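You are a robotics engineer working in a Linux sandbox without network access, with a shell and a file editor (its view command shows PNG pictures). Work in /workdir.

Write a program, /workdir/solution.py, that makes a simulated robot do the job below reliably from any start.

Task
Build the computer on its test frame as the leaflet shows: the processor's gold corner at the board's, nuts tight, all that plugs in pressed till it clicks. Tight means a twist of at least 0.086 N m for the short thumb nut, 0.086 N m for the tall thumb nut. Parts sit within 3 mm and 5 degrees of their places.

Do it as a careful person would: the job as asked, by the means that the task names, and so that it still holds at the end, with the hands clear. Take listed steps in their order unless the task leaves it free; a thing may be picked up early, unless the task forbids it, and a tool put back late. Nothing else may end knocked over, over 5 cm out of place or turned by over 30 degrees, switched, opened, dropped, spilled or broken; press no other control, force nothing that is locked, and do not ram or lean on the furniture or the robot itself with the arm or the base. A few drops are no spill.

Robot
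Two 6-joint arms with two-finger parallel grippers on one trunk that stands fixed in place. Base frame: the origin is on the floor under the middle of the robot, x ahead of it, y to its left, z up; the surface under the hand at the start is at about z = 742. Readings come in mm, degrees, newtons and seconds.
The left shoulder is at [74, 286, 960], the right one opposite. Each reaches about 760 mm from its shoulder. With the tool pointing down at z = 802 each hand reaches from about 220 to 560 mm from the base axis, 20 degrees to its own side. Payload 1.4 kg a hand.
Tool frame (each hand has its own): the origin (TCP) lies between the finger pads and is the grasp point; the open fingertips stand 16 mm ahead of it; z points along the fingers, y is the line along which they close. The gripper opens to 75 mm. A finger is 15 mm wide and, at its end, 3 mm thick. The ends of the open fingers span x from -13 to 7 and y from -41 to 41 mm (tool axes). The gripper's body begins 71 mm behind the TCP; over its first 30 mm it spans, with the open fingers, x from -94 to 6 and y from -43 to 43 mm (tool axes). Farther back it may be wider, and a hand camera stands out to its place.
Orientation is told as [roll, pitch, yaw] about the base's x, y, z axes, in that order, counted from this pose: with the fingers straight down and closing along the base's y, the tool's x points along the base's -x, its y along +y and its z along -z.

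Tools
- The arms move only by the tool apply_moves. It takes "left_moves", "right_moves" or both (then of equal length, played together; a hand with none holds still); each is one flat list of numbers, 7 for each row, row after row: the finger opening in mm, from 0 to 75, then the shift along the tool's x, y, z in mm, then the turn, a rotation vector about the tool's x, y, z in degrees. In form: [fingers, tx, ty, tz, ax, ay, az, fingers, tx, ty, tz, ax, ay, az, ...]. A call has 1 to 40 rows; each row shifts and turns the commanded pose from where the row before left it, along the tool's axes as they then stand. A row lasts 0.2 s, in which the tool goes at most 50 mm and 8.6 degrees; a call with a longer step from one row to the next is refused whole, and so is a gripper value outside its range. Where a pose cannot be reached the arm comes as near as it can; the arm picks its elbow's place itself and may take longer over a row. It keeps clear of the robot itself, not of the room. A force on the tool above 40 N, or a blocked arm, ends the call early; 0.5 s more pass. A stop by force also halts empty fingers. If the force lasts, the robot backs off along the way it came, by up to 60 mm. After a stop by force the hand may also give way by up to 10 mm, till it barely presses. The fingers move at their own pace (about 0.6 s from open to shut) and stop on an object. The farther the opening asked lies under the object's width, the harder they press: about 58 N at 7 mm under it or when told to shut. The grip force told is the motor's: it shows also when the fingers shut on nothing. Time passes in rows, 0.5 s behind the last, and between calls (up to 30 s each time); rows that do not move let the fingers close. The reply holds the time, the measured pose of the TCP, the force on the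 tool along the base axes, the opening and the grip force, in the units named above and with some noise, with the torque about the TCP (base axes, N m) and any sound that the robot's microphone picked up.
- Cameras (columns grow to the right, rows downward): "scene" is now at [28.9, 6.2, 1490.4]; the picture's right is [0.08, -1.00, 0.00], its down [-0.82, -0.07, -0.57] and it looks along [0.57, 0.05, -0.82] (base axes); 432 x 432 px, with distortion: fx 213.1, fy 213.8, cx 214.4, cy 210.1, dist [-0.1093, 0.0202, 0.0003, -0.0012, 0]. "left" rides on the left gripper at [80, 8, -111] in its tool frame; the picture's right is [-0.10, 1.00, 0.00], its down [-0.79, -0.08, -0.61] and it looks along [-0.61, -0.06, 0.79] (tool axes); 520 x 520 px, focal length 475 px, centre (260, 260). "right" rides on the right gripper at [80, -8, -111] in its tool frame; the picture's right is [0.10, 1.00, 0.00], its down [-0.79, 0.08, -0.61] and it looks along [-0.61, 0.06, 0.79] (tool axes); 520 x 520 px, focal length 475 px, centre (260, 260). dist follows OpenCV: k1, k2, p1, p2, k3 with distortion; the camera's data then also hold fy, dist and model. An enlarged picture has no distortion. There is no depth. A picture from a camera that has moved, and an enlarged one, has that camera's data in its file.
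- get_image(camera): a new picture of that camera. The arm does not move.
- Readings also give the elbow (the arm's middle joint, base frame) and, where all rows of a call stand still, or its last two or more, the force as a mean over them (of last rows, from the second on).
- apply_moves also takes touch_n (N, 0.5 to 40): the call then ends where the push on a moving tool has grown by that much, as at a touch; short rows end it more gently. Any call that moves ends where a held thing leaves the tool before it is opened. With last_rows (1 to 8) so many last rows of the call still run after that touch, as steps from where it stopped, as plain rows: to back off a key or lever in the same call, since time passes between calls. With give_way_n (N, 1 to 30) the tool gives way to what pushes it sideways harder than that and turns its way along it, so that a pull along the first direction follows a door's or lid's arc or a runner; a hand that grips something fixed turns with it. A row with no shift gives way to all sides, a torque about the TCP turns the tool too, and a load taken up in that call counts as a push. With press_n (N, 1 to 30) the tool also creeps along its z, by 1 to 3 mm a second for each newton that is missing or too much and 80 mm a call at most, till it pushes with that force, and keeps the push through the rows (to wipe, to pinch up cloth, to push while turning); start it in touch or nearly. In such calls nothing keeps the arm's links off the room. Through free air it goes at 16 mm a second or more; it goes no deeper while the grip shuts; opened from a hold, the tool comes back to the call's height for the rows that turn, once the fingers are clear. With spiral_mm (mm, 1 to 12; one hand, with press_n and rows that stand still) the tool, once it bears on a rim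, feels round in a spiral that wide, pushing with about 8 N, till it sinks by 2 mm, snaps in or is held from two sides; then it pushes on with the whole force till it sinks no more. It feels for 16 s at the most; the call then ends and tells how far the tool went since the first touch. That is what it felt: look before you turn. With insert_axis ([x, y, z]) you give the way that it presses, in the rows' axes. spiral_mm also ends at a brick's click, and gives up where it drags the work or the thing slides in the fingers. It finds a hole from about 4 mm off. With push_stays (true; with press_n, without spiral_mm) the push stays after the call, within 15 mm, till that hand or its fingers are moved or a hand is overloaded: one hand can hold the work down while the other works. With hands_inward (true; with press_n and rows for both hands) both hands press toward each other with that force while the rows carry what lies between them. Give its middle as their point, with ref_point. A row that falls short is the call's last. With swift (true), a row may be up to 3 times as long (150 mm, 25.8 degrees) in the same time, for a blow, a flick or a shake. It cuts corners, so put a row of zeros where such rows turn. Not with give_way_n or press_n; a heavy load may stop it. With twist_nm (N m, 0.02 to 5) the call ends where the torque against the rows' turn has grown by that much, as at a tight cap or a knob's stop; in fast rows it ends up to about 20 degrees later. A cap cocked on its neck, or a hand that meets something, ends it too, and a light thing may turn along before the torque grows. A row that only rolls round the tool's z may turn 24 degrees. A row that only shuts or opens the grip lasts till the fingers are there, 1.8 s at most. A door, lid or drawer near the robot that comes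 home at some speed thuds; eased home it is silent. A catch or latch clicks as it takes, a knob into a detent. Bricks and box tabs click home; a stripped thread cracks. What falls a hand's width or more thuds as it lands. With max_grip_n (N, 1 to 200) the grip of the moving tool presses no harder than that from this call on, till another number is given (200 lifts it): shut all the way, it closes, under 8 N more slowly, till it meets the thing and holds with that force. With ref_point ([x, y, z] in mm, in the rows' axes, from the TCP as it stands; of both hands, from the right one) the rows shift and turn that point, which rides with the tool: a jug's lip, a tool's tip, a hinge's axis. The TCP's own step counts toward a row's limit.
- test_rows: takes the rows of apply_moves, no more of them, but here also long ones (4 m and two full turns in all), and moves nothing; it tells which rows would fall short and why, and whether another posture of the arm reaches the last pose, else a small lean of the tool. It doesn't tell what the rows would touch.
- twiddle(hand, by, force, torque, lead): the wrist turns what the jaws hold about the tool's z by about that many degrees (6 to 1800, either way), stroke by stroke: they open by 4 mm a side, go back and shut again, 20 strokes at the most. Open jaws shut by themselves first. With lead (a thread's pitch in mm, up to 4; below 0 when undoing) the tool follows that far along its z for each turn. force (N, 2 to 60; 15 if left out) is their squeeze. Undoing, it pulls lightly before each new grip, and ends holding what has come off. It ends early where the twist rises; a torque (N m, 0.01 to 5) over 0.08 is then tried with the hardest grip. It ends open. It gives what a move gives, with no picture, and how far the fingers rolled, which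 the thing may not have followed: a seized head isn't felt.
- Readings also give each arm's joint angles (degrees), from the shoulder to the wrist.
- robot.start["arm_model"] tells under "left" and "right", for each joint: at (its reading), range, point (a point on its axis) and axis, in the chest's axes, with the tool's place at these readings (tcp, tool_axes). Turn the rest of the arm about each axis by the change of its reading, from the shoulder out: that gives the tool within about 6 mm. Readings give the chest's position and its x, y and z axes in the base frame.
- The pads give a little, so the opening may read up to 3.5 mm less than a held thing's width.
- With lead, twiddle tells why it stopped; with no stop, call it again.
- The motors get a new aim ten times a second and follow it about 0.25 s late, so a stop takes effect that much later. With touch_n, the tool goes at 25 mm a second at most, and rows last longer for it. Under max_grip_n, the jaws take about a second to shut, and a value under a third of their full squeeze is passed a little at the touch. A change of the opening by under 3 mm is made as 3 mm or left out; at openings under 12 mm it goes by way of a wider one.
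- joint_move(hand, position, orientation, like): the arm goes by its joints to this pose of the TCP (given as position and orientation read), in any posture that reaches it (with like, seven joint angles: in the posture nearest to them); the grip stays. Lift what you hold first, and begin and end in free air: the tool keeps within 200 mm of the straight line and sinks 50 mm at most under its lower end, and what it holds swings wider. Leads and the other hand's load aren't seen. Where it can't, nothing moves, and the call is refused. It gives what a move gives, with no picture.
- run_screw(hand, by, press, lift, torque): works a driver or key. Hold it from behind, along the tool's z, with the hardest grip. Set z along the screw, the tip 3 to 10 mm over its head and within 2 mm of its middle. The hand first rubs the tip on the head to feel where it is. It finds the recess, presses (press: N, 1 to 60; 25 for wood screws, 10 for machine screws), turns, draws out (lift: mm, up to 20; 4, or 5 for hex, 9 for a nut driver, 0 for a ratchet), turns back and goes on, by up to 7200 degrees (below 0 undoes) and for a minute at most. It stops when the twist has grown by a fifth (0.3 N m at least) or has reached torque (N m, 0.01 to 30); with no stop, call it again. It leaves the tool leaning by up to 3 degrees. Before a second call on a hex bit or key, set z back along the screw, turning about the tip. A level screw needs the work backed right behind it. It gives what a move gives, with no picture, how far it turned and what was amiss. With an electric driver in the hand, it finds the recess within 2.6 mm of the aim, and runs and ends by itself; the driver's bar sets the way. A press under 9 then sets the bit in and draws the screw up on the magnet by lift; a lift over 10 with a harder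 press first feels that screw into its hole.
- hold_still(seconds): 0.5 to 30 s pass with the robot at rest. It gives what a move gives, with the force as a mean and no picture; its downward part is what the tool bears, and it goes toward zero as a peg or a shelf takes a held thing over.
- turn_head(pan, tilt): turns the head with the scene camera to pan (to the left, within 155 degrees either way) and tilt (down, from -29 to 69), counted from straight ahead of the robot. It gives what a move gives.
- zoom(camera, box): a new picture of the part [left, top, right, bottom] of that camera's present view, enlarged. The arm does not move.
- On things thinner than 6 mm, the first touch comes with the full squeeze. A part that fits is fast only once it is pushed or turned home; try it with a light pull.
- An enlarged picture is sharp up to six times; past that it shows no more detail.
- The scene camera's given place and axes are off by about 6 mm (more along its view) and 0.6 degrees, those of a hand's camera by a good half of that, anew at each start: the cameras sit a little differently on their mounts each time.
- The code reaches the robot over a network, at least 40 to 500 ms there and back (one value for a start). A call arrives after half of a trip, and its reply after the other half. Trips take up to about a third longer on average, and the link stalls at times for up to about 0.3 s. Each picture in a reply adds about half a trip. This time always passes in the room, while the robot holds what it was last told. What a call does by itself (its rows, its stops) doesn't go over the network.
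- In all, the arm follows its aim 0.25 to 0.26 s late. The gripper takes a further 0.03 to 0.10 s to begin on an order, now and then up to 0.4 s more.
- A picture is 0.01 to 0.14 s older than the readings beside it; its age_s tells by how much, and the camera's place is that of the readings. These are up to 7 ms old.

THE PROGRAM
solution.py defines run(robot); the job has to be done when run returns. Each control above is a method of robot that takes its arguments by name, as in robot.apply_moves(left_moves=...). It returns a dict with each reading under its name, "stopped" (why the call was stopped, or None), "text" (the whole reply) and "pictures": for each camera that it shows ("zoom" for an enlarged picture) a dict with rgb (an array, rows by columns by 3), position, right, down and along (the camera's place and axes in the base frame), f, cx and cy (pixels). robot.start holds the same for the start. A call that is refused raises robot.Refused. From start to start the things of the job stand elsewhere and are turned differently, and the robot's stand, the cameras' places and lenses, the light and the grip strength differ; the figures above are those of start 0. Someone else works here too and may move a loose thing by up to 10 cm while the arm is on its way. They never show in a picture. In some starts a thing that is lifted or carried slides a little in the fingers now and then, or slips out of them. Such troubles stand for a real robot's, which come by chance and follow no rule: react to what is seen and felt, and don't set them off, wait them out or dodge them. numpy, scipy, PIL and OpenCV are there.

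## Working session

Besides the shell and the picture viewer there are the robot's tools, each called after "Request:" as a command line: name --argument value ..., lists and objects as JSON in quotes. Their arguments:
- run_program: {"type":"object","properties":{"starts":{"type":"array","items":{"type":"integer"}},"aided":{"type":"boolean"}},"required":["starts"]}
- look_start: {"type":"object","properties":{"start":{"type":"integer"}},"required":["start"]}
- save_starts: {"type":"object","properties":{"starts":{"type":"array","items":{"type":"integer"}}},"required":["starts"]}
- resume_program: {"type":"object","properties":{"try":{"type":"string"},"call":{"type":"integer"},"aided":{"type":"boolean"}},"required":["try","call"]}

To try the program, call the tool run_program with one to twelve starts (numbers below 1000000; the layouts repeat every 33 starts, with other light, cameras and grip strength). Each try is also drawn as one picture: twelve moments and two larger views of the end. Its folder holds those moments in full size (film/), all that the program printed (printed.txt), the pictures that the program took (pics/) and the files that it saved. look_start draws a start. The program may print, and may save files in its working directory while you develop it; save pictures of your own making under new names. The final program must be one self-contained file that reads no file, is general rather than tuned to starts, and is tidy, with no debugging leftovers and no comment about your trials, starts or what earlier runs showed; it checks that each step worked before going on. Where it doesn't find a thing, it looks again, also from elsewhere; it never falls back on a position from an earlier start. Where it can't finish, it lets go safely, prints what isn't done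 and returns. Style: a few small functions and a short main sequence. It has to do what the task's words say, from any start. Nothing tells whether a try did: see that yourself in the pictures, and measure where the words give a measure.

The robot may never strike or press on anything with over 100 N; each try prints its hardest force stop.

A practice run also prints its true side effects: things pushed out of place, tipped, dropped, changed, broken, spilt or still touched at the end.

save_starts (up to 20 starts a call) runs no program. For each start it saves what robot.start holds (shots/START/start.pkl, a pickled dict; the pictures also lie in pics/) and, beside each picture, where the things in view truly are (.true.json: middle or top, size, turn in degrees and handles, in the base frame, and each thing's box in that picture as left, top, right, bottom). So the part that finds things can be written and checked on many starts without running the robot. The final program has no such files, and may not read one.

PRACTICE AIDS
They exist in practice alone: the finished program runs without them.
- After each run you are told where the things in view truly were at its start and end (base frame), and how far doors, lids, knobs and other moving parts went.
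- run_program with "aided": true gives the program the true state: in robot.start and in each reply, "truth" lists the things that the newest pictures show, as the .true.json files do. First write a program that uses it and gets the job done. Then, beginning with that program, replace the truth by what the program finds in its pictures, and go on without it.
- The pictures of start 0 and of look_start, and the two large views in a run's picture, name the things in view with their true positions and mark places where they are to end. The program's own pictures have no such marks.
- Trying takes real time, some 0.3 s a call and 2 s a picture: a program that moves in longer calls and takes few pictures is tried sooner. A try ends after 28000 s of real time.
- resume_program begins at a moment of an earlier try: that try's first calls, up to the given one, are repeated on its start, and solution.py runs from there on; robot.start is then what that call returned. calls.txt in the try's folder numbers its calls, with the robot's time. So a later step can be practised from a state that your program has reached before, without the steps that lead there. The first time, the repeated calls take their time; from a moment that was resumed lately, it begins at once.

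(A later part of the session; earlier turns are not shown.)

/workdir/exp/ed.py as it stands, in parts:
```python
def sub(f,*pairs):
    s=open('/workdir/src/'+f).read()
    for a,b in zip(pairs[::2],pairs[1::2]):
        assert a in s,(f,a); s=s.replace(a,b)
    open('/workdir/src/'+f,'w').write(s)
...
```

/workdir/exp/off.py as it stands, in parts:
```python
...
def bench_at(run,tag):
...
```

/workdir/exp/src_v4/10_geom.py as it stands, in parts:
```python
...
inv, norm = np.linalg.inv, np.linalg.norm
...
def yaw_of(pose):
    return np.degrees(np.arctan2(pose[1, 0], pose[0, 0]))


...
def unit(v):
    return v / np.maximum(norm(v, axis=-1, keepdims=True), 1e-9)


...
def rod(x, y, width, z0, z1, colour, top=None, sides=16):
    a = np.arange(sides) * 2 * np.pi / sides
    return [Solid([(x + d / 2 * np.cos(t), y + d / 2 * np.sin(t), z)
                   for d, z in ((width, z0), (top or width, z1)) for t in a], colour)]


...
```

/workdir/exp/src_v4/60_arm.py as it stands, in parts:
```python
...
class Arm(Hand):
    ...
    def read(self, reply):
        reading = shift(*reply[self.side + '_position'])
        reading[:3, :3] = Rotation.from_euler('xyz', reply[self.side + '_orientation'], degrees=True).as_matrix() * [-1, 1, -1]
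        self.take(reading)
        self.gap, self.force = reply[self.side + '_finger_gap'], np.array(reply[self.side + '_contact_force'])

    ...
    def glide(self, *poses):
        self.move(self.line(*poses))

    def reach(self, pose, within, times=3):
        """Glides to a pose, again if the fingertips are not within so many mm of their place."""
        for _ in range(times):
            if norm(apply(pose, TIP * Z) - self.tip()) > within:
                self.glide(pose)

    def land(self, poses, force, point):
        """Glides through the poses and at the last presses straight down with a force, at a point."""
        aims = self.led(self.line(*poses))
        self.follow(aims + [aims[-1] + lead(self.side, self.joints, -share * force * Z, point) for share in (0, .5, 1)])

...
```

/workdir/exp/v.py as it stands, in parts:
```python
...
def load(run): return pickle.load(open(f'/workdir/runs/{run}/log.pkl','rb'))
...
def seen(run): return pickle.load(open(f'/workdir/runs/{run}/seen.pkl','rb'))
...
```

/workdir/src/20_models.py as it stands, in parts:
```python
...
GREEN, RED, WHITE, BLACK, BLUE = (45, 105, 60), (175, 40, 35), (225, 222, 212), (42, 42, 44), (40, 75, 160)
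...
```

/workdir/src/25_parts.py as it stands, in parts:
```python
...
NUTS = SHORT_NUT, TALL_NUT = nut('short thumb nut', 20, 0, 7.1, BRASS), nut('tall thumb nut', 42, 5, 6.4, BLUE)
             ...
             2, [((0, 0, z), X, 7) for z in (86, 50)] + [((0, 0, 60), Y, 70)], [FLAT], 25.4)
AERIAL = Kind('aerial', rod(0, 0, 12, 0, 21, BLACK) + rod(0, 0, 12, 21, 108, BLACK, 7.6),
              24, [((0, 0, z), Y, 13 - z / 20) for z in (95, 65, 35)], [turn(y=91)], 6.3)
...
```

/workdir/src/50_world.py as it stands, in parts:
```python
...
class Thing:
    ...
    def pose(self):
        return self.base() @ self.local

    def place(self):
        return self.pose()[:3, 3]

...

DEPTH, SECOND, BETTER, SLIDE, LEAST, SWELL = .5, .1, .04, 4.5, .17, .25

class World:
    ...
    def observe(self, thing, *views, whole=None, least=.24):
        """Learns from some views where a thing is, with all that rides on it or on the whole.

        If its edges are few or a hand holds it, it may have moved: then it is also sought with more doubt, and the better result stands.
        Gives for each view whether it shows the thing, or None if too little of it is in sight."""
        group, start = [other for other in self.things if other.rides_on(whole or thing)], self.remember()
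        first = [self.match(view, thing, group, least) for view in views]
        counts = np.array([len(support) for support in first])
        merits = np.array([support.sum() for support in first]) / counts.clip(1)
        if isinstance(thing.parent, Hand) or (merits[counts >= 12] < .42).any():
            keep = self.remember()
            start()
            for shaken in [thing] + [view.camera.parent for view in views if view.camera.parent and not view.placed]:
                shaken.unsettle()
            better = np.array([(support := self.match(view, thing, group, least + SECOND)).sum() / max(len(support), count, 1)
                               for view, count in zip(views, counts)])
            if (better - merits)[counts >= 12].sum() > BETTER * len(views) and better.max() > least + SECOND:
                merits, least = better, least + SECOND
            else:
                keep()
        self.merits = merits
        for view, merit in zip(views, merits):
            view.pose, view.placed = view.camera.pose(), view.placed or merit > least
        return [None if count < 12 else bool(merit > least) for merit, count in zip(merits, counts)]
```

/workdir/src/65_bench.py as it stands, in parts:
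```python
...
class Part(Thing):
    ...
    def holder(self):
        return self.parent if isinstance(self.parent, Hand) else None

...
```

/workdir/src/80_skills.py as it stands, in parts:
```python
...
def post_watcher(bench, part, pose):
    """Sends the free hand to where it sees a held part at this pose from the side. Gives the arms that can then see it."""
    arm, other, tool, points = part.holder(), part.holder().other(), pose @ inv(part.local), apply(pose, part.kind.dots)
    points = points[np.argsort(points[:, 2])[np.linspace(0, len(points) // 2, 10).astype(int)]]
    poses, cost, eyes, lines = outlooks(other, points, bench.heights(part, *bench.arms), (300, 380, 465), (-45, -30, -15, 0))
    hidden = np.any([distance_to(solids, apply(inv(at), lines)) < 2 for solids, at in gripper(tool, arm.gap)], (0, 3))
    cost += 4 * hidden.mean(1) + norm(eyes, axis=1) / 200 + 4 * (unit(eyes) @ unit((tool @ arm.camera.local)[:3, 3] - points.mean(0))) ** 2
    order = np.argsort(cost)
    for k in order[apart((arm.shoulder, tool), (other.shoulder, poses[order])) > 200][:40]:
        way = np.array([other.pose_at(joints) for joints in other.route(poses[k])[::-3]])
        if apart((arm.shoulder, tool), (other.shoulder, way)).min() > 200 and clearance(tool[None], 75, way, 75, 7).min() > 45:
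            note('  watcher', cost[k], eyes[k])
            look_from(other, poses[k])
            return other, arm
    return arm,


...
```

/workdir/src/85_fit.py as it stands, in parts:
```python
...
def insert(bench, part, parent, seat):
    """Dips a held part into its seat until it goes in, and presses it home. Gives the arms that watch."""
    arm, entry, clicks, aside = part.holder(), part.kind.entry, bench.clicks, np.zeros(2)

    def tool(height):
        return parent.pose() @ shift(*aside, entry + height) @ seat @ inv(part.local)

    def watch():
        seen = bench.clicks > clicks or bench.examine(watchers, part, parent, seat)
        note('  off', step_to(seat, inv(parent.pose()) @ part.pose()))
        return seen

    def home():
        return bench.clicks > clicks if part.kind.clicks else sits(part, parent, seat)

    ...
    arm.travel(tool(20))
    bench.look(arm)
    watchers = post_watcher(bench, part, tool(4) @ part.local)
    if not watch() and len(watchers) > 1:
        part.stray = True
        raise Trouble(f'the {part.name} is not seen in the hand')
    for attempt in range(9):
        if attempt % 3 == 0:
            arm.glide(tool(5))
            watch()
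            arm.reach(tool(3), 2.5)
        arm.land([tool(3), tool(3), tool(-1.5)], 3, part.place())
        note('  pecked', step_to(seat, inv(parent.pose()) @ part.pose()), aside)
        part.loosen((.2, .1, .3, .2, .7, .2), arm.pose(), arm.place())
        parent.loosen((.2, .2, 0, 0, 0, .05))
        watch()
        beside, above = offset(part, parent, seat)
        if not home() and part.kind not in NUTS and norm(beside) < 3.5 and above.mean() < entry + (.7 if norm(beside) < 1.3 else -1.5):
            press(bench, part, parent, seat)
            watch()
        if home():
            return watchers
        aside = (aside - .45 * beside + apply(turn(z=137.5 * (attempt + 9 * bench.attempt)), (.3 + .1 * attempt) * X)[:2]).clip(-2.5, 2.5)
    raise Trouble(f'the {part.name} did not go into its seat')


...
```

```bash
cd /workdir && cat src/90_main.py exp/r3.py exp/build.py exp/dev.py
```

```text
# ---------------------------------------------------------------- the job

TRIES = 8


def mount(bench, part, parent, seat):
    """One step of the leaflet."""
    if not part.fitted:
        fit_part(bench, part, parent, seat)
    part.settle(parent, seat, (.5, .5, .2, .05, .05, .25))
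    if part.kind in NUTS:
        tighten(bench, part, parent, seat)


def recover(bench):
    """After some trouble, gets both hands clear, with what they still hold, and looks over the table."""
    for arm in bench.arms:
        if not arm.load:
            arm.release()
    for arm in bench.arms:
        if arm.place()[2] < 900 or arm.adrift:
            arm.lift(40)
    if bench.attempt % 3 == 0 or not any(arm.load for arm in bench.arms):
        survey(bench)
    calibrate(bench, [arm for arm in bench.arms if not arm.load and (arm.misses or bench.attempt % 3 == 0)])
    for arm in bench.arms:
        if arm.load and arm.load.stray:
            arm.load.stray = False
            put_aside(bench, arm.load)


def persist(action, bench, *arguments):
    """Does something, and tries again after any trouble."""
    for bench.attempt in range(TRIES):
        try:
            if bench.attempt:
                recover(bench)
            return action(bench, *arguments)
        except Exception as trouble:
            note('TROUBLE', trouble if isinstance(trouble, Trouble) else traceback.format_exc()[-600:].replace('\n', ' '))
            if bench.attempt == TRIES - 1:
                raise


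def stand_down(bench):
    """Sets down what a hand still holds and takes both hands away."""
    for arm in bench.arms:
        if arm.load:
            put_aside(bench, arm.load)
    for arm in bench.arms:
        arm.park()


def run(robot):
    bench, steps = Bench(robot), list(STEPS)
    try:
        bench.face_table()
        persist(survey, bench)
        persist(calibrate, bench, bench.arms)
        persist(bring_frame_near, bench)
        while steps:
            kind, on_board, seat = steps[0]
            part = next(part for part in bench.parts if part.kind is kind and not part.fitted)
            persist(mount, bench, part, bench.board if on_board else bench.frame, seat)
            steps.pop(0)
    except Exception as trouble:
        print(f'Stopped: {trouble}. Not fitted:', ', '.join(kind.name for kind, _, _ in steps))
            recover(bench)
        persist(stand_down, bench)
TRIES=5
def run(robot):
    try:
        if STATE: bench=restore_state(robot,STATE); first=int(TAG)
        else:
            bench=Bench(robot); bench.face_table(); persist(survey,bench); save_state(bench,'s'); first=0; persist(calibrate,bench,bench.arms)
            persist(bring_frame_near,bench)
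        for i,(kind,on_board,seat) in list(enumerate(STEPS))[first:globals().get('LAST',99)]:
            note('STEP',i,kind.name); save_state(bench,str(i))
            part=next(p for p in bench.parts if p.kind is kind and not p.fitted)
            try: persist(mount,bench,part,bench.board if on_board else bench.frame,seat)
            except Exception as e:
                note('FAILED',i,e); print(i,str(e)[:70])
                if i==0: break
                with contextlib.suppress(Exception): recover(bench); stand_down(bench)
                for arm in bench.arms:
                    if arm.load: arm.load.put(None,arm.load.pose(),(1,)*6); arm.load.solids=None; arm.release()
                part.fitted=True
            finish()
        persist(stand_down,bench); note('STEP',20,'end')
    except Exception:
        print(traceback.format_exc()[-400:])
    finish()
# build.py script.py [run tag]  -> solution.py (dev build; with a saved state embedded for resume)
import sys,glob,base64,zlib,pickle
s=''.join(open(f).read() for f in sorted(glob.glob('/workdir/src/[0-9]*.py')))
if len(sys.argv)>1:
    s+=open('/workdir/exp/dev.py').read()+'\nSTATE=None\n'
    if len(sys.argv)>2:
        raw=open(f'/workdir/runs/{sys.argv[2]}/state_{sys.argv[3]}.pkl','rb').read(); print('resume at call',pickle.loads(raw)['calls'])
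        s+='STATE=pickle.loads(zlib.decompress(base64.b64decode(%r))); TAG=%r\n'%(base64.b64encode(zlib.compress(raw)).decode(),sys.argv[3])
    s+=open(sys.argv[1]).read()
compile(s,'solution.py','exec'); open('/workdir/solution.py','w').write(s)


# ================= development shim (not part of the final program)
import pickle, time, traceback, base64, zlib, io, sys
np.set_printoptions(precision=1, suppress=True, linewidth=250)
class DEV: calls=0; seen=[]; trace=open('trace.txt','w'); now=0; truth={}; bench=None
def note(*a):
    print('%d t%.0f'%(DEV.calls,DEV.now),*[round(x,2) if isinstance(x,float) else x for x in a],file=DEV.trace,flush=True)
_call=Bench.call
def _logged(self,name,**k):
    DEV.calls+=1; r=_call(self,name,**k); DEV.now=r.get('time_s',DEV.now)
    if 'left_position' in r:
        extra=[l for l in r['text'].split('\n') if l and not l.startswith(('time_s','left_','right_','chest','head'))]
        arms=[a for a in self.arms if a.side+'_moves' in k or k.get('hand')==a.side]
        note('   .',name[:5],*['%s n%d p%s F%s g%.1f d%s'%(a.side[0],len(k.get(a.side+'_moves',[]))//7,a.place(),a.force,a.gap,a.aim-a.joints) if 0 else '%s n%d p%s F%s g%.1f'%(a.side[0],len(k.get(a.side+'_moves',[]))//7,a.place(),a.force,a.gap) for a in arms],*extra)
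    for t in r.get('truth') or []: DEV.truth.setdefault(t['name'],[]).append((DEV.calls,t))
    return r
Bench.call=_logged
_picture=Bench.picture
def _pic(self,*a,**k):
    v=_picture(self,*a,**k); v.call=DEV.calls; return v
Bench.picture=_pic
_observe=World.observe
def _obs(self,thing,*views,**k):
    camera=views[0].camera; before=inv(camera.pose())@thing.pose(); t=time.time(); s=_observe(self,thing,*views,**k)
    note('   ~',getattr(views[0],'call',0),thing.name,*['-' if a is None else '%.2f%s'%(m,'' if a else '!') for a,m in zip(s,self.merits)],step_to(camera.pose()@before,thing.pose()),'%.1fs'%(time.time()-t))
    for v,a,m in zip(views,s,self.merits):
        DEV.seen.append(dict(call=getattr(v,'call',0),name=thing.name,support=a and m,camera=v.camera.pose(),poses=[(t.name,t.pose()) for t in self.things if t.solids],hands=[(t.pose(),t.gap) for t in self.things if isinstance(t,Hand)],pose=thing.pose()))
    return s
World.observe=_obs
def save_state(bench,tag):
    th=bench.world.things; ix={id(t):i for i,t in enumerate(th)}
    st=dict(calls=DEV.calls,doubt=bench.world.doubt,lenses={n:{k:v for k,v in l.items() if k!='rgb'} for n,l in bench.lenses.items()},
        things=[{k:(('T',ix[id(v)]) if isinstance(v,Thing) else v) for k,v in vars(t).items() if k not in('world','bench','kind','solids','states')}|{'has':bool(t.solids)} for t in th],
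        extra={k:v for k,v in vars(bench).items() if isinstance(v,(int,float,str,bool))})
    pickle.dump(st,open('state_%s.pkl'%tag,'wb')); note('STATE',tag)
def restore_state(robot,st):
    robot.start.setdefault('pictures',{}); bench=Bench(robot); th=bench.world.things; bench.lenses=st['lenses']; bench.world.doubt=st['doubt'].copy(); DEV.calls=st['calls']; vars(bench).update(st['extra'])
    shapes={'table':TABLE,'frame':FRAME,'left tray':LEFT_TRAY,'right tray':RIGHT_TRAY,'chest':CHEST}
    for t,d in zip(th,st['things']):
        for k,v in d.items():
            if k=='has': t.solids=(t.kind.solids if isinstance(t,Part) else shapes[t.name]) if v else None
            else: setattr(t,k,th[v[1]] if isinstance(v,tuple) and v[0]=='T' else v)
    return bench
def finish():
    pickle.dump(dict(seen=DEV.seen,truth=DEV.truth),open('seen.pkl','wb'))
```

```bash
cd /workdir; cat exp/fake.py exp/t_fake.py exp/fk.sh; ls runs; nproc
```

```text
def note(*a): pass
def truth(s):
    out={}
    for n in('scene','left','right'):
        for t in json.load(open(f'/workdir/shots/{s}/pics/000_{n}.true.json'))['things']:
            l=out.setdefault(t['name'],[])
            if not any(norm(np.array(t['centre'])-u['centre'])<3 for u in l): l.append(t)
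    return out
def surveyed(s):
    R=pickle.load(open(f'/workdir/runs/006_start{s}/survey.pkl','rb')); pics=[r['pictures']['zoom'] for r in R[1:]]
    class Fake:
        start=globals()['start'](s); Refused=KeyError
        def turn_head(self,**k): return {}
        def get_image(self,camera): return R[0]
    b=Bench(Fake()); b.face_table()
    for a in b.arms:
        a.take(shift(150,520*SIDE[a.side],1000)@turn(z=40*SIDE[a.side])@OVER); a.aim=a.joints
    def ov(): b.view=mosaic(pics,b.head); return b.view
    b.overview=ov; survey(b); return b
def laid(s):
    L=pickle.load(open(f'/workdir/exp/lay{s}.pkl','rb'))
    class Fake: start=globals()['start'](s)
    b=Bench(Fake())
    for a in b.arms:
        a.take(shift(150,520*SIDE[a.side],1000)@turn(z=40*SIDE[a.side])@OVER); a.aim=a.joints
    for t,sol,P in zip((b.table,b.frame,*b.trays),(TABLE,FRAME,LEFT_TRAY,RIGHT_TRAY),(L['table'],L['frame'],*L['trays'])): t.solids=sol; t.local=P
    for i,(p,P) in enumerate(zip(b.parts,L['parts'])):
        if i<12: p.solids=p.kind.solids
        elif P is not None: p.put(None,P,(1,)*6,stray=True)
    return b
# vision-free dry run of the whole job on surveyed layouts
import traceback
exec(open('exp/v.py').read()); exec(open('src/90_main.py').read()); exec(open('exp/fake.py').read())
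VERB=int(os.environ.get('V',0)); TRIES=3
def note(*a):
    if a[0]=='way': OUT.append(''.join('%s%d'%(h[0][0],h[3]) for h in a[1])+'=%.0f'%a[2])
    if a[0]=='  tighten': OUT.append('T%.0f'%a[1])
    if a[0]=='  watcher' and a[1]>5.5: OUT.append('w%.0f'%a[1])
    if a[0]=='handles': OUT.append('H%s'%a[1][:2])
    if a[0]=='TROUBLE': OUT.append('TROUBLE %s'%str(a[1])[-130:])
    if VERB: print(*a)
class Sim:
    def __init__(s,b): s.b=b; s.pose={a.side:chain(a.side,a.joints)[0] for a in b.arms}; s.gap={a.side:75 for a in b.arms}; s.width={}; s.t=0; s.snap=False; s.turned=0
    def reply(s,text='',stopped=None):
        r=dict(text=text,stopped=stopped)
        for k,P in s.pose.items(): r.update({k+'_position':P[:3,3],k+'_orientation':Rotation.from_matrix(P[:3,:3]*[-1,1,-1]).as_euler('xyz',degrees=True),k+'_finger_gap':s.gap[k],k+'_contact_force':[0,0,0]})
        return r
    def apply_moves(s,**k):
        for a in s.b.arms:
            if a.side+'_moves' not in k: continue
            rows=np.reshape(k[a.side+'_moves'],(-1,7)); f=3 if k.get('swift') else 1; s.t+=len(rows)*.2+.8
            assert len(rows)<=40 and norm(rows[:,1:4],axis=1).max()<50*f and norm(rows[:,4:],axis=1).max()<8.6*f,rows
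            if k.get('twist_nm') and s.turned>2200: return s.reply('stopped: the torque grew; the commanded pose is now the measured one','torque')
            for r in rows:
                P=s.pose[a.side]=s.pose[a.side]@shift(*r[1:4])@turn(*r[4:]); s.turned+=max(r[6],0)*(r[0]==0)
                d=distance_to(CHEST,apply(P,BODY_DOTS)).min()
                if d<2: OUT.append('CHEST%.0f'%d)
                if 0<=s.gap[a.side]: 
                    near=apart((a.shoulder,P),(a.other().shoulder,s.pose[a.other().side]))
                    if near<135: OUT.append('ARMS%.0f'%near)
            s.gap[a.side]=rows[0,0] or s.width[a.side]
        t,s.snap='snap'*s.snap,False
        return s.reply(t)
_close,_stroke,_handles,_tighten=close_on,stroke,handles,tighten
def close_on(b,p,h): b.robot.width[h.arm.side]=h.width-1; _close(b,p,h)
def stroke(p,a,*r): a.bench.robot.width[a.side]=14; return _stroke(p,a,*r)
def tighten(b,*r): b.robot.turned=0; _tighten(b,*r)
def handles(b,m):
    pair=_handles(b,m); b.robot.width={h.arm.side:h.width for h in pair}; return pair
Arm.land=lambda s,poses,f,p: s.glide(*poses)
def push(s,pose,f,p): s.bench.robot.snap=bool(f[2]<-10); s.glide(pose); return True
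Arm.push=push; Bench.look=lambda s,a:1; Bench.examine=lambda *a:1; Bench.picture=lambda *a:1; World.observe=lambda *a:1; Part.turn_round=lambda *a:False
World.impose=lambda *a:None; DRAG=DRAG*0
_draw=draw_frame
def draw_frame(b,m):
    global lead
    keep=lead; lead=lambda *a:0
    try: _draw(b,m)
    finally: lead=keep
def spot(b,p,*a,**k): return bool(p.solids)
def survey(b):
    for a in b.arms: a.park()
for s in map(int,sys.argv[1:]):
    b=laid(s); b.robot=Sim(b); OUT=[]; t0=time.time()
    for p in b.parts:
        if not p.solids: p.put(None,shift(200,150,748)@p.kind.rests[1],(1,)*6,stray=True)
        elif p.stray:
            P=p.pose(); 
            if tilt_of(P)<25: P=shift(*P[:3,3])@turn(z=yaw_of(P))
            p.local=shift(z=-b.heights(p,b.chest,*b.arms).headroom(P[None],p.kind.feet,0)[0])@P
    persist(bring_frame_near,b)
    for i,(kind,on_board,seat) in enumerate(STEPS):
        part=next(p for p in b.parts if p.kind is kind and not p.fitted); OUT.append('|%d'%i); t=time.time(); parent=b.board if on_board else b.frame
        if os.environ.get('AT')==str(i): exec(open('/tmp/at.py').read()); sys.exit()
        if os.environ.get('AT'): part.fitted=True; part.put(parent,seat,(1,)*6); continue
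        try: persist(mount,b,part,parent,seat)
        except Exception as e:
            part.fitted=True; part.settle(parent,seat,(1,)*6)
            for a in b.arms: a.release(); a.lift(40); a.park()
        if time.time()-t>15: OUT.append('(%.0fs)'%(time.time()-t))
    print(s,' '.join(k for k,_ in itertools.groupby(OUT)).replace(' |','|'),'sim %.0f cpu %.0f\n'%(b.robot.t,time.time()-t0),flush=True)
# fk.sh starts... : dry runs on two cores
export OMP_NUM_THREADS=1 OPENBLAS_NUM_THREADS=1; cd /workdir
printf '%s\n' "$@" | xargs -P2 -I{} sh -c 'timeout 1500 python exp/t_fake.py {} > /tmp/fk{}.txt 2>&1'
for s in "$@"; do tail -n 4 /tmp/fk$s.txt | cut -c1-${W:-1100} | grep .; done
002_start1
003_start0
004_start0
005_start0
006_start0
006_start1
006_start10
006_start11
006_start2
006_start3
006_start4
006_start5
006_start6
006_start7
006_start8
006_start9
007_start0
008_start0
009_start2
010_start4
011_start4
012_start0
012_start4
013_start0
014_start0
014_start2
015_start0
015_start7
015_start9
016_start0
016_start4
016_start7
017_start0
018_start0
019_start0
020_start0
021_start0
021_start4
021_start7
021_start9
022_start1
022_start11
022_start3
022_start5
023_start10
023_start11
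023_start2
023_start3
024_start12
024_start13
024_start14
024_start15
024_start16
024_start17
024_start18
024_start19
025_start14
025_start18
025_start19
025_start2
2
```

```bash
cd /workdir && cat exp/rp.py exp/rp_watch.py exp/rpall.sh exp/rs.py exp/ed.py; python exp/rs.py n2 | tail -30
```

```text
# rp.py tag run[:step[:k]]... : replays recorded insertions through the present estimator
exec(open('/workdir/exp/off.py').read())
V=int(os.environ.get('V',0))
def load_pic(f):
    j=json.load(open(f[:-4]+'.json')); j=j.get('camera',j) if isinstance(j.get('camera'),dict) else j
    return {**j,'rgb':cv2.imread(f)[...,::-1]}
LOG=[]
_observe=World.observe
def _obs(self,thing,*views,**k):
    c=views[0].camera; before=inv(c.pose())@thing.pose(); t=time.time(); s=_observe(self,thing,*views,**k)
    if V>1: print('      ~',views[0].call,thing.name,s,self.merits.round(2),step_to(c.pose()@before,thing.pose()).round(1),'%.1fs'%(time.time()-t))
    LOG.extend((thing.name,a and m) for a,m in zip(s,self.merits)); return s
World.observe=_obs
def setup(case):
    b=bench_at(case['run'],str(case['step'])); kind,onb,seat=STEPS[case['step']]; e=case['first']; arm=b.arms[case['holder']]
    part=next(p for p in b.parts if p.kind is kind and not p.fitted); ep=dict(e['poses'])
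    for t in (b.frame,*b.trays): t.local=ep[t.name]
    b.frame.loosen((1,1,.1,.02,.02,.3))
    if int(case['run'][:3])<26:
        b.frame.local=shift(z=.6)@b.frame.local
        for p in b.parts:
            if p.fitted and p.parent in(b.frame,b.board): p.local=p.local.copy(); p.local[2,3]=min((s for k,_,s in STEPS if k is p.kind),key=lambda s:norm(s[:2,3]-p.local[:2,3]))[2,3]
    part.solids=kind.solids; part.settle(arm,inv(e['hands'][case['holder']][0])@e['poses'][case['index']][1],(0,)*6)
    part.loosen((.9,.2,.9,.5,1.5,.5),arm.pose(),arm.place()); arm.load=part; part.stray=False
    for a,(P,g) in zip(b.arms,e['hands']): a.gap=g
    b.queue=[]; b.views={}
    def picture(arm=None,points=None):
        s,c,f=next(q for q in b.queue if q[0]==b.arms.index(arm)); pic=load_pic(f); v=View(pic,arm.camera); v.raw=pic['rgb']; v.call=c; arm.take(v.told@inv(MOUNT[arm.side])); v.pose=arm.camera.pose(); b.views[c]=v; return v
    b.picture=picture
    return b,part,(b.board if onb else b.frame),seat,arm
def overlay(b,v,size=500):
    v.pose=v.camera.pose(); im=draw(v,[x for t in b.world.things if t.name not in('table','chest') for x in t.bodies()],size=size,spacing=6); cv2.putText(im,str(v.call),(4,16),0,.55,(0,255,255),2); return im
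CAL=pickle.load(open('/workdir/exp/ins/cal.pkl','rb')); SHOW=[int(a) for a in os.environ.get('SHOW','').split()]; IMS=[]
def replay(case,most=int(os.environ.get('MOST',4))):
    b,part,parent,seat,arm=setup(case); out=[]; kind=part.kind; watchers=[arm.other(),arm]; prev=None
    for op in case['ops']:
        if op[0]=='look':
            b.queue=[op[1:]]; b.arms[op[1]].misses=0
            if op[1]!=case['holder']: b.arms[op[1]].gap=75
            b.look(b.arms[op[1]])
            if op[2] in SHOW: IMS.append(overlay(b,b.views[op[2]]))
        elif op[0]=='watch':
            b.queue=op[1]
            for s,c,f in op[1]: b.arms[s].take(View(load_pic(f)).told@inv(MOUNT[b.arms[s].side])); b.arms[s].gap=op[4][s]
            if not out:
                P=parent.pose()@seat; seat=seat@min(kind.turns,key=lambda t:norm(turn_of(inv(P@t)@part.pose())))
            seen=do_watch(b,[b.arms[s] for s,_,_ in op[1]],part,parent,seat,prev if out else 'first')
            est=apply(inv(parent.pose())@part.pose(),kind.middle)-apply(seat,kind.middle); seen=bool(seen); out.append((op[1][-1][1],est,op[2],op[3],prev,seen,np.mean(offset(part,parent,seat)[1])))
            if V: print('  ',op[1][-1][1],prev,'est',est.round(1),'true',None if op[2] is None else (op[2]-CAL.get((case['run'],case['step']),Z)).round(1),seen)
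            IMS.extend(overlay(b,b.views[c]) for _,c,_ in op[1] if c in SHOW)
            if len(out)>=most: break
        prev=op[0]
    return out
exec(open('/workdir/exp/rp_watch.py').read())
if __name__=='__main__':
    res=[]
    for a in sys.argv[2:]:
        run,*sel=a.split(':'); cases=pickle.load(open(f'/workdir/exp/ins/{run}.pkl','rb'))
        if sel: cases=[c for c in cases if c['step']==int(sel[0])]; cases=cases[int(sel[1]):][:1] if sel[1:] else cases[:1]
        for case in cases:
            if V: print(run,case['step'],STEPS[case['step']][0].name)
            LOG.clear(); t=time.time(); res.append((run,case['step'],replay(case),list(LOG),time.time()-t))
    pickle.dump(res,open(f'/tmp/rp_{sys.argv[1]}.pkl','wb'))
    if IMS: sheet(IMS,min(3,len(IMS)))
def do_watch(b,watchers,part,parent,seat,prev):
    arm=part.holder()
    if prev=='peck':
        part.loosen((.2, .1, .3, .2, .7, .2), arm.pose(), arm.place()); parent.loosen((.2, .2, 0, 0, 0, .05))
    if prev=='press': part.unsettle()
    return b.examine(watchers,part,parent,seat)
exec(os.environ.get('P',''))
# rpall.sh tag : replays all recorded insertions on two cores and sums up
export OMP_NUM_THREADS=1 OPENBLAS_NUM_THREADS=1
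python exp/rp.py $1_a 025_start14 025_start18 023_start10 023_start11 ${MORE_A} > /tmp/rp_a.log 2>&1 &
python exp/rp.py $1_b 025_start2 025_start19 023_start2 023_start3 ${MORE_B} > /tmp/rp_b.log 2>&1; wait; tail -n 3 /tmp/rp_a.log /tmp/rp_b.log | grep -v '^==>\|^$'
python exp/rs.py $1
import pickle,sys,numpy as np
np.set_printoptions(precision=1,suppress=True,linewidth=200)
R=[r for s in 'ab' for r in pickle.load(open(f'/tmp/rp_{sys.argv[1]}_{s}.pkl','rb'))]
E={}; cal=pickle.load(open('/workdir/exp/ins/cal.pkl','rb'))
for run,step,out,log,t in R:
    for o in out[1:]:
        if o[2] is not None: E.setdefault(step,[]).append((o[1]-o[2]+cal.get((run,step),np.array([0,0,1.])),run,o[0]))
med0={s:np.median([e[0] for e in E[s]],0) for s in E}; med={s:np.zeros(3) for s in E}; A=np.array([e[0]-med[s] for s in E for e in E[s]])
print('n',len(A),'time %.0f'%sum(r[4] for r in R),'xy50/90/99',np.percentile(np.linalg.norm(A[:,:2],axis=1),[50,90,99]).round(2).tolist(),'z',np.percentile(abs(A[:,2]),[50,90,99]).round(2).tolist())
print('medians',{s:med0[s].round(1).tolist() for s in sorted(med)} if len(sys.argv)>2 else '')
bad={}
for s in E:
    for e,run,c in E[s]:
        d=e-med[s]
        if np.linalg.norm(d[:2])>2.2 or abs(d[2])>2: bad.setdefault((run[2:].replace('_start','/'),s),[]).append((c,d))
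print(len(bad),'bad:',*['%s:%d@%d%s'%(*k,v[-1][0],v[-1][1]) for k,v in bad.items()])
L=[l for r in R for l in r[3]]
for name,f in (('big',lambda n:n in('frame','main board')),('parts',lambda n:n not in('frame','main board','left tray','right tray','left','right'))):
    s=[x for n,x in L if f(n)]; print(name,len(s),'none',sum(x is None for x in s),'zero',sum(x==0 for x in s),np.percentile([x for x in s if x],[2,10,50,90]).round(2).tolist())
def sub(f,*pairs):
    s=open('/workdir/src/'+f).read()
    for a,b in zip(pairs[::2],pairs[1::2]):
        assert a in s,(f,a); s=s.replace(a,b)
    open('/workdir/src/'+f,'w').write(s)
def between(f,a,b,new):
    s=open('/workdir/src/'+f).read(); i=s.index(a); j=s.index(b,i+1) if b else len(s)
    open('/workdir/src/'+f,'w').write(s[:i]+new+s[j:])
n 334 time 711 xy50/90/99 [0.7, 1.69, 4.83] z [0.43, 1.37, 5.54]
medians 
15 bad: 5/19:0@135[1.9 2.7 1.3] 3/2:0@75[ 2.7 -0.1  0.3] 3/10:2@239[-2.  4. -0.] 3/3:10@868[-1.4  2.7 -1.7] 5/2:11@764[ 0.4 -4.3  1. ] 5/18:15@1075[-0.1  2.4  0.8] 5/14:16@1315[-0.4 -5.   2.2] 3/10:18@1199[-1.7  0.1  4.3] 3/11:18@1198[-12.6  -6.3   1.9] 5/2:18@1586[0.1 0.1 5.2] 5/19:18@1078[1.2 0.  2.4] 5/18:19@1331[-1.8  0.2  4.3] 3/11:19@1346[ 2.  -0.9  2.1] 5/19:19@1115[-2.2 -1.2  0.6] 3/2:19@1271[-0.3 -0.4  4. ]
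big 1849 none 3 zero 0 [0.3, 0.36, 0.46, 0.56]
parts 1112 none 0 zero 13 [0.29, 0.35, 0.52, 0.7]
```

```bash
cd /workdir && cat > /tmp/e.py <<'EOF'
exec(open('exp/ed.py').read())
sub('50_world.py',
"        if isinstance(thing.parent, Hand) or (merits[counts >= 12] < .42).any():",
"        held = isinstance(thing.parent, Hand)\n        if held or (merits[counts >= 12] < .42).any():",
"            if (better - merits)[counts >= 12].sum() > BETTER * len(views) and better.max() > least + SECOND:",
"            if (better - merits * (HELD if held else STILL))[counts >= 12].sum() > 0 and better.max() > least + SECOND:",
"DEPTH, SECOND, BETTER, SLIDE, LEAST, SWELL = .5, .1, .04, 4.5, .17, .25","DEPTH, SECOND, HELD, STILL, SLIDE, LEAST, SWELL = .5, .1, 1.05, 1.35, 4.5, .17, .25")
sub('25_parts.py' if 'AERIAL =' in open('src/25_parts.py').read() else '20_models.py',
"rod(0, 0, 12, 21, 108, BLACK, 7.6),","rod(0, 0, 12, 21, 106.5, BLACK, 7.7) + rod(0, 0, 7.7, 106.5, 108, BLACK, 4.5),")
EOF
python /tmp/e.py && time bash exp/rpall.sh n3
```

```text
n 334 time 952 xy50/90/99 [0.71, 1.53, 4.54] z [0.39, 1.26, 3.83]
medians 
10 bad: 5/19:0@135[1.9 2.6 1.3] 5/2:11@764[ 1.  -2.1 -1.1] 5/18:15@1075[-0.1  2.4  0.8] 5/14:16@1315[-0.4 -5.1  2.2] 3/10:18@1199[-0.7 -0.6  2.5] 3/11:18@1308[ 0.1 -0.7  2.5] 5/2:18@1586[0.  0.2 3.2] 3/2:18@1225[2.2 0.9 0.3] 5/19:19@1115[-2.9 -1.3  3.7] 3/2:19@1271[-0.2 -0.4  3.7]
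big 1849 none 3 zero 0 [0.29, 0.35, 0.45, 0.56]
parts 1112 none 0 zero 16 [0.29, 0.36, 0.52, 0.7]
real	8m7.349s
user	15m37.611s
sys	0m4.039s
```

```bash
cd /workdir && cat > /tmp/e.py <<'EOF'
exec(open('exp/ed.py').read())
sub('80_skills.py',
"    cost += 4 * hidden.mean(1) + norm(eyes, axis=1) / 200 + 4 * (unit(eyes) @ unit((tool @ arm.camera.local)[:3, 3] - points.mean(0))) ** 2",
"    cost += (4 * hidden.mean(1) + norm(eyes, axis=1) / 200 - 1.5 * (unit(eyes) @ tool[:3, 1]) ** 2\n             + 3 * (unit(eyes) @ unit((tool @ arm.camera.local)[:3, 3] - points.mean(0))) ** 2)")
sub('85_fit.py',
"        arm.land([tool(3), tool(3), tool(-1.5)], 3, part.place())",
"        arm.land([tool(3 + rim)] * 2 + [tool(-1.5)], 3, part.place())",
"    arm, entry, clicks, aside = part.holder(), part.kind.entry, bench.clicks, np.zeros(2)",
"    arm, entry, clicks, aside, rim = part.holder(), part.kind.entry, bench.clicks, np.zeros(2), 0",
"            arm.glide(tool(5))\n            watch()\n            arm.reach(tool(3), 2.5)",
"            arm.glide(tool(5 + rim))\n            watch()\n            arm.reach(tool(3 + rim), 2.5)",
"""        if not home() and part.kind not in NUTS and norm(beside) < 3.5 and above.mean() < entry + (.7 if norm(beside) < 1.3 else -1.5):""",
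"""        rim = np.clip(above.mean() - entry, 0, 6)
        if not home() and part.kind not in NUTS and norm(beside) < 3.5 and above.mean() < entry + (.7 + attempt if norm(beside) < 1.3 else -1.5):""")
EOF
python /tmp/e.py; cat exp/off.py exp/tr.sh exp/show.py; W=170 bash exp/tr.sh 025_start18 150 280 1 | head -70
```

```text
# offline bench from a saved state, with views of a run
exec(open('/workdir/exp/v.py').read())
def note(*a): pass
def bench_at(run,tag):
    st=pickle.load(open(f'/workdir/runs/{run}/state_{tag}.pkl','rb'))
    class Fake: start=globals()['start'](0)
    bench=Bench(Fake()); th=bench.world.things; bench.lenses=st['lenses']; bench.world.doubt=st['doubt'].copy()
    for t,d in zip(th,st['things']):
        for k,v in d.items():
            if k=='has': t.solids=(t.kind.solids if isinstance(t,Part) else SHAPES[t.name]) if v else None
            else: setattr(t,k,th[v[1]] if isinstance(v,tuple) and v[0]=='T' else v)
    return bench
def camera_at(run,call):
    C=[int(l.split()[0]) for l in open(f'/workdir/runs/{run}/calls.txt') if l.split()[-1] in('zoom','get_image')]
    F=sorted(glob.glob(f'/workdir/runs/{run}/pics/*.png'),key=lambda f:int(os.path.basename(f).split('_')[0]))
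    return F[C.index(call)-len(C)]
def view_in(bench,run,call,gap=75):
    v=viewat(run,call); arm=min(bench.arms,key=lambda a:min(1e3*(not np.isfinite(strain(joints_for(a.side,v.told@inv(MOUNT[a.side]))))),1e3)+(a.side!=side_of(run,call)))
    arm=bench.arms[side_of(run,call)=='right']; arm.take(v.told@inv(MOUNT[arm.side])); arm.gap=gap; v.pose=arm.camera.pose(); v.arm=arm; return v
def side_of(run,call):
    v=viewat(run,call); best=None
    for l in open(f'/workdir/runs/{run}/trace.txt'):
        w=l.split()
        if len(w)>5 and w[2]=='.' and int(w[0])<call:
            import re
            for s,p in re.findall(r' ([lr]) n\d+ p\[(.*?)\]',l): 
                best=best or {}; best[s]=np.array(p.split(),float)
    return {'l':'left','r':'right'}[min(best,key=lambda s:norm(best[s]-(v.told@inv(MOUNT['left']))[:3,3]))]
# tr.sh run [from] [to] [level]   level 0: notes only, 1: + moves, 2: + fits
awk -v a=${2:-0} -v b=${3:-99999} -v l=${4:-0} '$1>=a && $1<=b { if ($3=="~" && l<2 && !($0 ~ / 0\.0 \[/ && l==1)) next; if ($3=="." && l<1 && $0 !~ /stop|ound|reach|twid/) next; print }' /workdir/runs/$1/trace.txt | sed -e "s/ [a-z]* joints allow[^]]*]//g; s/\[ */[/g; s/  */ /g; s/\. / /g; s/\.\]/]/g; s/ \]/]/g; s/-0 /0 /g; s/ apply//; s/np\.[a-z]*64//g" | cut -c1-${W:-200}
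# show.py run cols size call[n] ...   (n = no marks)
exec(open('/workdir/exp/v.py').read())
run,cols,size=sys.argv[1],int(sys.argv[2]),int(sys.argv[3])
if os.path.exists('/tmp/m.png'): os.remove('/tmp/m.png')
def one(c):
    r=run
    if ':' in c: r,c=c.split(':')
    return shot(r,int(c.rstrip('n')),size=size,marks=not c.endswith('n'))
sheet([one(c) for c in sys.argv[4:]],cols)
151 t296  l n1 p[449.1 79 793.5] F[-4.1 3.5 0] g13.9
152 t300  l n14 p[450.3 83.9 792.1] F[-4.4 1.8 2.3] g13.9
152 t300 stroke False False [-0.6 -0.1 -1.7 -0.4 -0.1 0.2] 13.9
153 t304  l n16 p[449.1 78.5 793.8] F[3.7 -1.8 -0.8] g30.0
154 t305  l n1 p[448.8 78.6 793.5] F[-1.4 1.7 1] g14.9
155 t308  l n14 p[450.8 83.8 792.8] F[1.2 -2.3 0.5] g14.9
155 t308 stroke False False [-0.6 -0.4 -1.3 -0.6 -0.1 0.4] 14.9
156 t313  l n16 p[447.8 78.7 793.3] F[-9.4 6 0.5] g29.7
157 t314  l n1 p[448.7 78.8 793.6] F[-2.6 2.4 0.7] g13.9
158 t316  l n3 p[448.1 78.4 793.6] F[0.1 -0.7 0.8] g13.9
159 t319  l n13 p[451.4 83.8 792.9] F[4.5 -2.8 1.9] g13.9
159 t319 stroke True False [0 -0.4 -1.2 -0.6 -0.2 0.6] 13.9
160 t323  l n16 p[449.2 78.7 794.2] F[8.1 -2.8 -1.8] g29.7
161 t324  l n1 p[449.1 79 793.9] F[3.1 -1.6 0.6] g14.9
162 t326  l n3 p[448.7 78.7 794.1] F[9 -5.1 0.7] g14.9
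163 t329  l n13 p[451.5 85.5 792.8] F[-9.6 4.2 2.3] g14.2
163 t329 stroke True False [0.1 1.3 -1.4 -0.2 0.1 2.4] 14.2
164 t334  l n16 p[448 78.9 793] F[-7.6 6.2 0.1] g30.0
166 t335  l n1 p[449.7 79.3 792.9] F[0.3 0.6 0.4] g14.9
167 t336  l n3 p[449.5 79.8 792.7] F[-2.2 3.1 -0.2] g13.9 stopped in row 3 (left hand): the torque grew by the amount asked; the commanded pose is now the measured one
168 t338  l n3 p[449.8 80.8 793] F[10 -6.7 0.1] g14.2
168 t338 stroke True True [3.2 0.2 -1 -0.2 -0.2 1] 14.2
169 t340  l n6 p[448.2 77.9 793.4] F[4.8 -2.5 -1.5] g30.0
170 t342  l n1 p[448.9 78 793.3] F[1.1 0.2 0.7] g14.9
171 t343  l n3 p[449.2 79.3 793] F[-0.7 1.6 0.2] g13.9 stopped in row 3 (left hand): the torque grew by the amount asked; the commanded pose is now the measured one
172 t344  l n3 p[449.8 80.8 793.1] F[6.7 -4.7 -0.1] g14.2
172 t344 stroke True True [3 0 -1.1 -0.5 -0.6 1.3] 14.2
173 t347  l n6 p[447.8 78.7 792.9] F[-6.6 5.8 1] g30.4
174 t348  l n3 p[448.7 79.3 832.8] F[-1.2 0.7 -0.9] g30.4
174 t348 STEP 2 short thumb nut
174 t348 STATE 2
175 t354  l n28 p[148.1 517.3 1002.3] F[1.5 1.4 -0.4] g30.4
188 t366  l n27 p[227.4 20.3 926.4] F[-2.2 2.1 0.4] g74.9
190 t370  l n12 p[246 187 929.5] F[0.7 -1.1 1.4] g74.9
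192 t375  l n14 p[247.3 -89.1 891.6] F[-0.2 2.4 0.1] g74.9
194 t384  l n40 p[209.4 200.2 942.5] F[0.1 -0.8 -1.3] g74.9
195 t387  l n8 p[191.2 226.2 930] F[0.2 -0.3 1.2] g74.9
197 t394  l n29 p[195.7 315.6 802.6] F[0.3 0.6 1.7] g74.9
200 t401  l n30 p[223.6 242.8 854.8] F[1.1 0.9 1.1] g74.9
202 t401 TROUBLE no way is free to take the short thumb nut to its seat
203 t410  l n1 p[224.8 242.2 854.1] F[1.3 0.1 0.8] g74.9
204 t411  r n1 p[149 -520 1000.9] F[-0.2 -0.3 0.7] g74.6
205 t412  l n3 p[225.7 242.2 894.5] F[-1.7 -0.4 -3.3] g74.9
206 t417  l n24 p[148.2 521.6 999.3] F[1.3 0.4 -1.2] g74.9
218 t417 TROUBLE no way is free to take the short thumb nut to its seat
219 t426  l n1 p[148.2 521.8 999.5] F[0.9 -1.3 -0.7] g74.9
220 t427  r n1 p[149 -520 1000.9] F[-0.6 -0.1 -1.2] g74.6
232 t427 TROUBLE no way is free to take the short thumb nut to its seat
233 t436  l n1 p[148.2 522.1 999.8] F[0.4 0.1 -1.5] g74.9
234 t436  r n1 p[149.1 -520 1000.9] F[-0.5 -0.9 0.4] g74.6
247 t445  l n26 p[229 45.7 937.6] F[0 0.7 1.4] g74.9
249 t451  l n27 p[424.7 177.6 863.4] F[-3.6 -0.4 -0.8] g74.9
251 t456  l n16 p[240.8 319.7 935.1] F[1.6 0 1.4] g74.9
253 t460  l n15 p[150.2 523.9 998.1] F[0 -1 -1] g74.9
254 t464  r n19 p[282 -147.3 949.5] F[1.8 0.1 0.1] g74.6
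256 t470  r n19 p[229.9 49.2 931.7] F[-1.5 -1.5 1.2] g74.6
258 t474  r n15 p[238.1 -239.3 933.9] F[0.7 2.4 1.3] g74.6
259 t474 TROUBLE no way is free to take the short thumb nut to its seat
260 t482  l n1 p[150.2 524.9 998.4] F[-0.7 -1.1 -0.5] g74.9
261 t482  r n1 p[236.5 -238.2 934.7] F[0.7 1 0.8] g74.6
262 t487  r n20 p[153 -516.9 998.1] F[-0.1 2 -0.3] g74.6
274 t487 TROUBLE no way is free to take the short thumb nut to its seat
274 t487 FAILED 2 no way is free to take the short thumb nut to its seat
275 t496  l n1 p[150.2 525 998.5] F[-1.2 -1 -0.2] g74.9
276 t497  r n1 p[153 -517.1 998.2] F[-0.4 2.4 -1.2] g74.6
```

```bash
cd /workdir && python exp/show.py 025_start18 3 460 197n 199 200n 201 025_start2:266n 025_start2:267; cat > /tmp/a.py <<'EOF'
exec(open('/workdir/exp/off.py').read())
import pickle
for run in ('025_start18','025_start2'):
    S=pickle.load(open(f'runs/{run}/seen.pkl','rb'))
    print(run,[ (c,t['centre'],t.get('size'),t.get('turn')) for c,t in S['truth']['short thumb nut'][:6]] if 'short thumb nut' in S['truth'] else list(S['truth']))
    for e in S['seen']:
        if e['name']=='short thumb nut' and (190<e['call']<205 if run.endswith('18') else 255<e['call']<330): print(e['call'],e['support'],e['pose'][:3,3].round(1),e['pose'][:3,2].round(2))
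    b=bench_at(run,'2'); print('table',b.table.place(),'tray',b.trays[0].place(),yaw_of(b.trays[0].pose()))
EOF
python /tmp/a.py;  W=170 bash exp/tr.sh 025_start2 255 335 1 | head -50
```

```text
025_start18 [(1, [236.0, 370.0, 750.0], [16.0, 16.0, 20.0], None), (2, [236.0, 370.0, 750.0], [16.0, 16.0, 20.0], None), (3, [236.0, 370.0, 750.0], [16.0, 16.0, 20.0], None), (4, [236.0, 370.0, 750.0], [16.0, 16.0, 20.0], None), (5, [236.0, 370.0, 750.0], [16.0, 16.0, 20.0], None), (6, [236.0, 370.0, 750.0], [16.0, 16.0, 20.0], None)]
202 0.5665464685237575 [182.3 283.1 750.9] [-0.46  0.89  0.  ]
table [151. 367. 742.] tray [471.88 233.62 748.09] -91.79693701965006
025_start2 [(1, [223.0, 408.0, 756.0], [16.0, 16.0, 20.0], None), (2, [223.0, 408.0, 756.0], [16.0, 16.0, 20.0], None), (3, [223.0, 408.0, 756.0], [16.0, 16.0, 20.0], None), (4, [223.0, 408.0, 756.0], [16.0, 16.0, 20.0], None), (5, [223.0, 408.0, 756.0], [16.0, 16.0, 20.0], None), (6, [223.0, 408.0, 756.0], [16.0, 16.0, 20.0], None)]
267 0.4956551460311179 [184.4 310.1 754.7] [-0.02  1.    0.  ]
table [147. 429. 742.] tray [426.27 316.2  747.84] -90.74710397665474
262 t566  l n15 p[201.7 324.6 814.9] F[-0.7 0.2 0] g74.8
265 t573  l n25 p[230.7 243.9 844.4] F[-1.9 0.9 0.4] g74.8
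267 t573 way [('left', (20), array([13.8, 3.7, 10]), 15)] 12.38 [446 289 755.9]
268 t590  l n27 p[189.2 319.3 856.6] F[1.3 -1 2.6] g31.0 left hand out of reach, approached as far as the arm can: row 26 (row 26: the arm would meet the robot's body; sh
268 t590 TROUBLE a pose was out of reach
269 t591  l n1 p[189.1 319.2 856.6] F[2.8 -1.5 4.3] g31.0
270 t592  r n1 p[148.5 -514.2 1001.8] F[0.2 -0.5 0.2] g75.1
271 t593  l n3 p[188.6 317.7 916.1] F[-1.1 0 -1.7] g31.0
272 t594  joint l n0 p[188.8 318 916] F[-1 -1.1 -0.8] g31.0
273 t598  l n15 p[148.4 521.1 998.8] F[-1.7 -6.4 -4.5] g31.0
283 t598 way [('left', (20), array([13.8, 3.7, 10]), 15)] 14.7 [461.1 291.9 755.9]
284 t616  l n18 p[183.2 315.8 865.2] F[10.1 -1 7.9] g31.0 left hand out of reach, approached as far as the arm can: row 17 (row 17: the arm would meet the robot's body; s
284 t616 TROUBLE a pose was out of reach
285 t617  l n1 p[183 315.9 865.3] F[8.3 0.8 7.3] g31.0
286 t618  r n1 p[148.3 -514.2 1001.9] F[0.7 -0.3 -0.2] g75.1
287 t620  l n4 p[184.3 313.1 927.5] F[0.7 1 -1.9] g31.0
288 t620  joint l n0 p[184 313.2 927.5] F[-0.2 0.4 0.4] g31.0
289 t624  l n15 p[148.3 521.1 1001.1] F[-0.8 -1.8 -0.9] g31.0
300 t635  l n24 p[233.6 101.1 934.7] F[1.5 -0.7 -0.2] g74.5
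302 t642  l n27 p[433 231.4 863.5] F[-3 -0.5 0.4] g74.5
304 t648  l n16 p[205.9 398.6 937] F[1.5 0.2 0.9] g74.5
306 t654  l n21 p[144.9 520 995.8] F[1.5 -0.3 0.9] g74.5
307 t659  r n21 p[287.1 -95 947.5] F[1.1 0 0.9] g75.1
309 t665  r n24 p[379.4 -196.2 866.9] F[0 0.4 0.8] g75.1
311 t674  r n38 p[345.5 -114.7 933.2] F[-1.9 -1.1 -0.8] g75.1
312 t674 way [('left', (20), array([13.8, 3.7, 10]), 15)] 11.11 [374 289 756]
313 t692  r n29 p[147 -518.9 999.6] F[1.8 -0.1 -0.3] g75.1
314 t697  l n19 p[185.7 321.1 866.9] F[3.3 -0.6 5.4] g30.7 left hand out of reach, approached as far as the arm can: row 18 (row 18: the arm would meet the robot's body; 
314 t697 TROUBLE a pose was out of reach
315 t698  l n1 p[185.8 321 866.5] F[6.5 0.9 7.2] g30.7
316 t699  r n1 p[146.8 -518.9 999.6] F[1.7 -0.2 1.2] g75.1
317 t700  l n4 p[185 321.2 934.3] F[-4.1 -1.4 -3.3] g30.7
318 t701  joint l n0 p[185 321 934.4] F[-3 -2.3 -1.6] g30.7
319 t705  l n15 p[149.4 521.1 1000.5] F[0.1 -2.9 -2] g30.7
329 t705 way [('left', (20), array([13.8, 3.7, 10]), 15)] 13.83 [374 289 756]
330 t723  l n18 p[191.8 318.1 855.5] F[1.4 0.8 1.5] g30.7 left hand out of reach, approached as far as the arm can: row 17 (row 17: the arm would meet the robot's body; s
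330 t723 TROUBLE a pose was out of reach
330 t723 FAILED 2 a pose was out of reach
331 t724  l n1 p[191.7 318.1 855.5] F[0.8 0.3 2] g30.7
332 t725  r n1 p[146.6 -518.8 999.6] F[-0.4 -0.4 0.4] g75.1
333 t726  l n3 p[193.1 316.6 917.2] F[-0.8 0 -1.2] g30.7
334 t727  joint l n0 p[193.1 316.8 917.1] F[-0.8 -0.8 0] g30.7
335 t731  l n16 p[149.4 518.3 999.7] F[-0.2 -1.5 -1] g30.7
```

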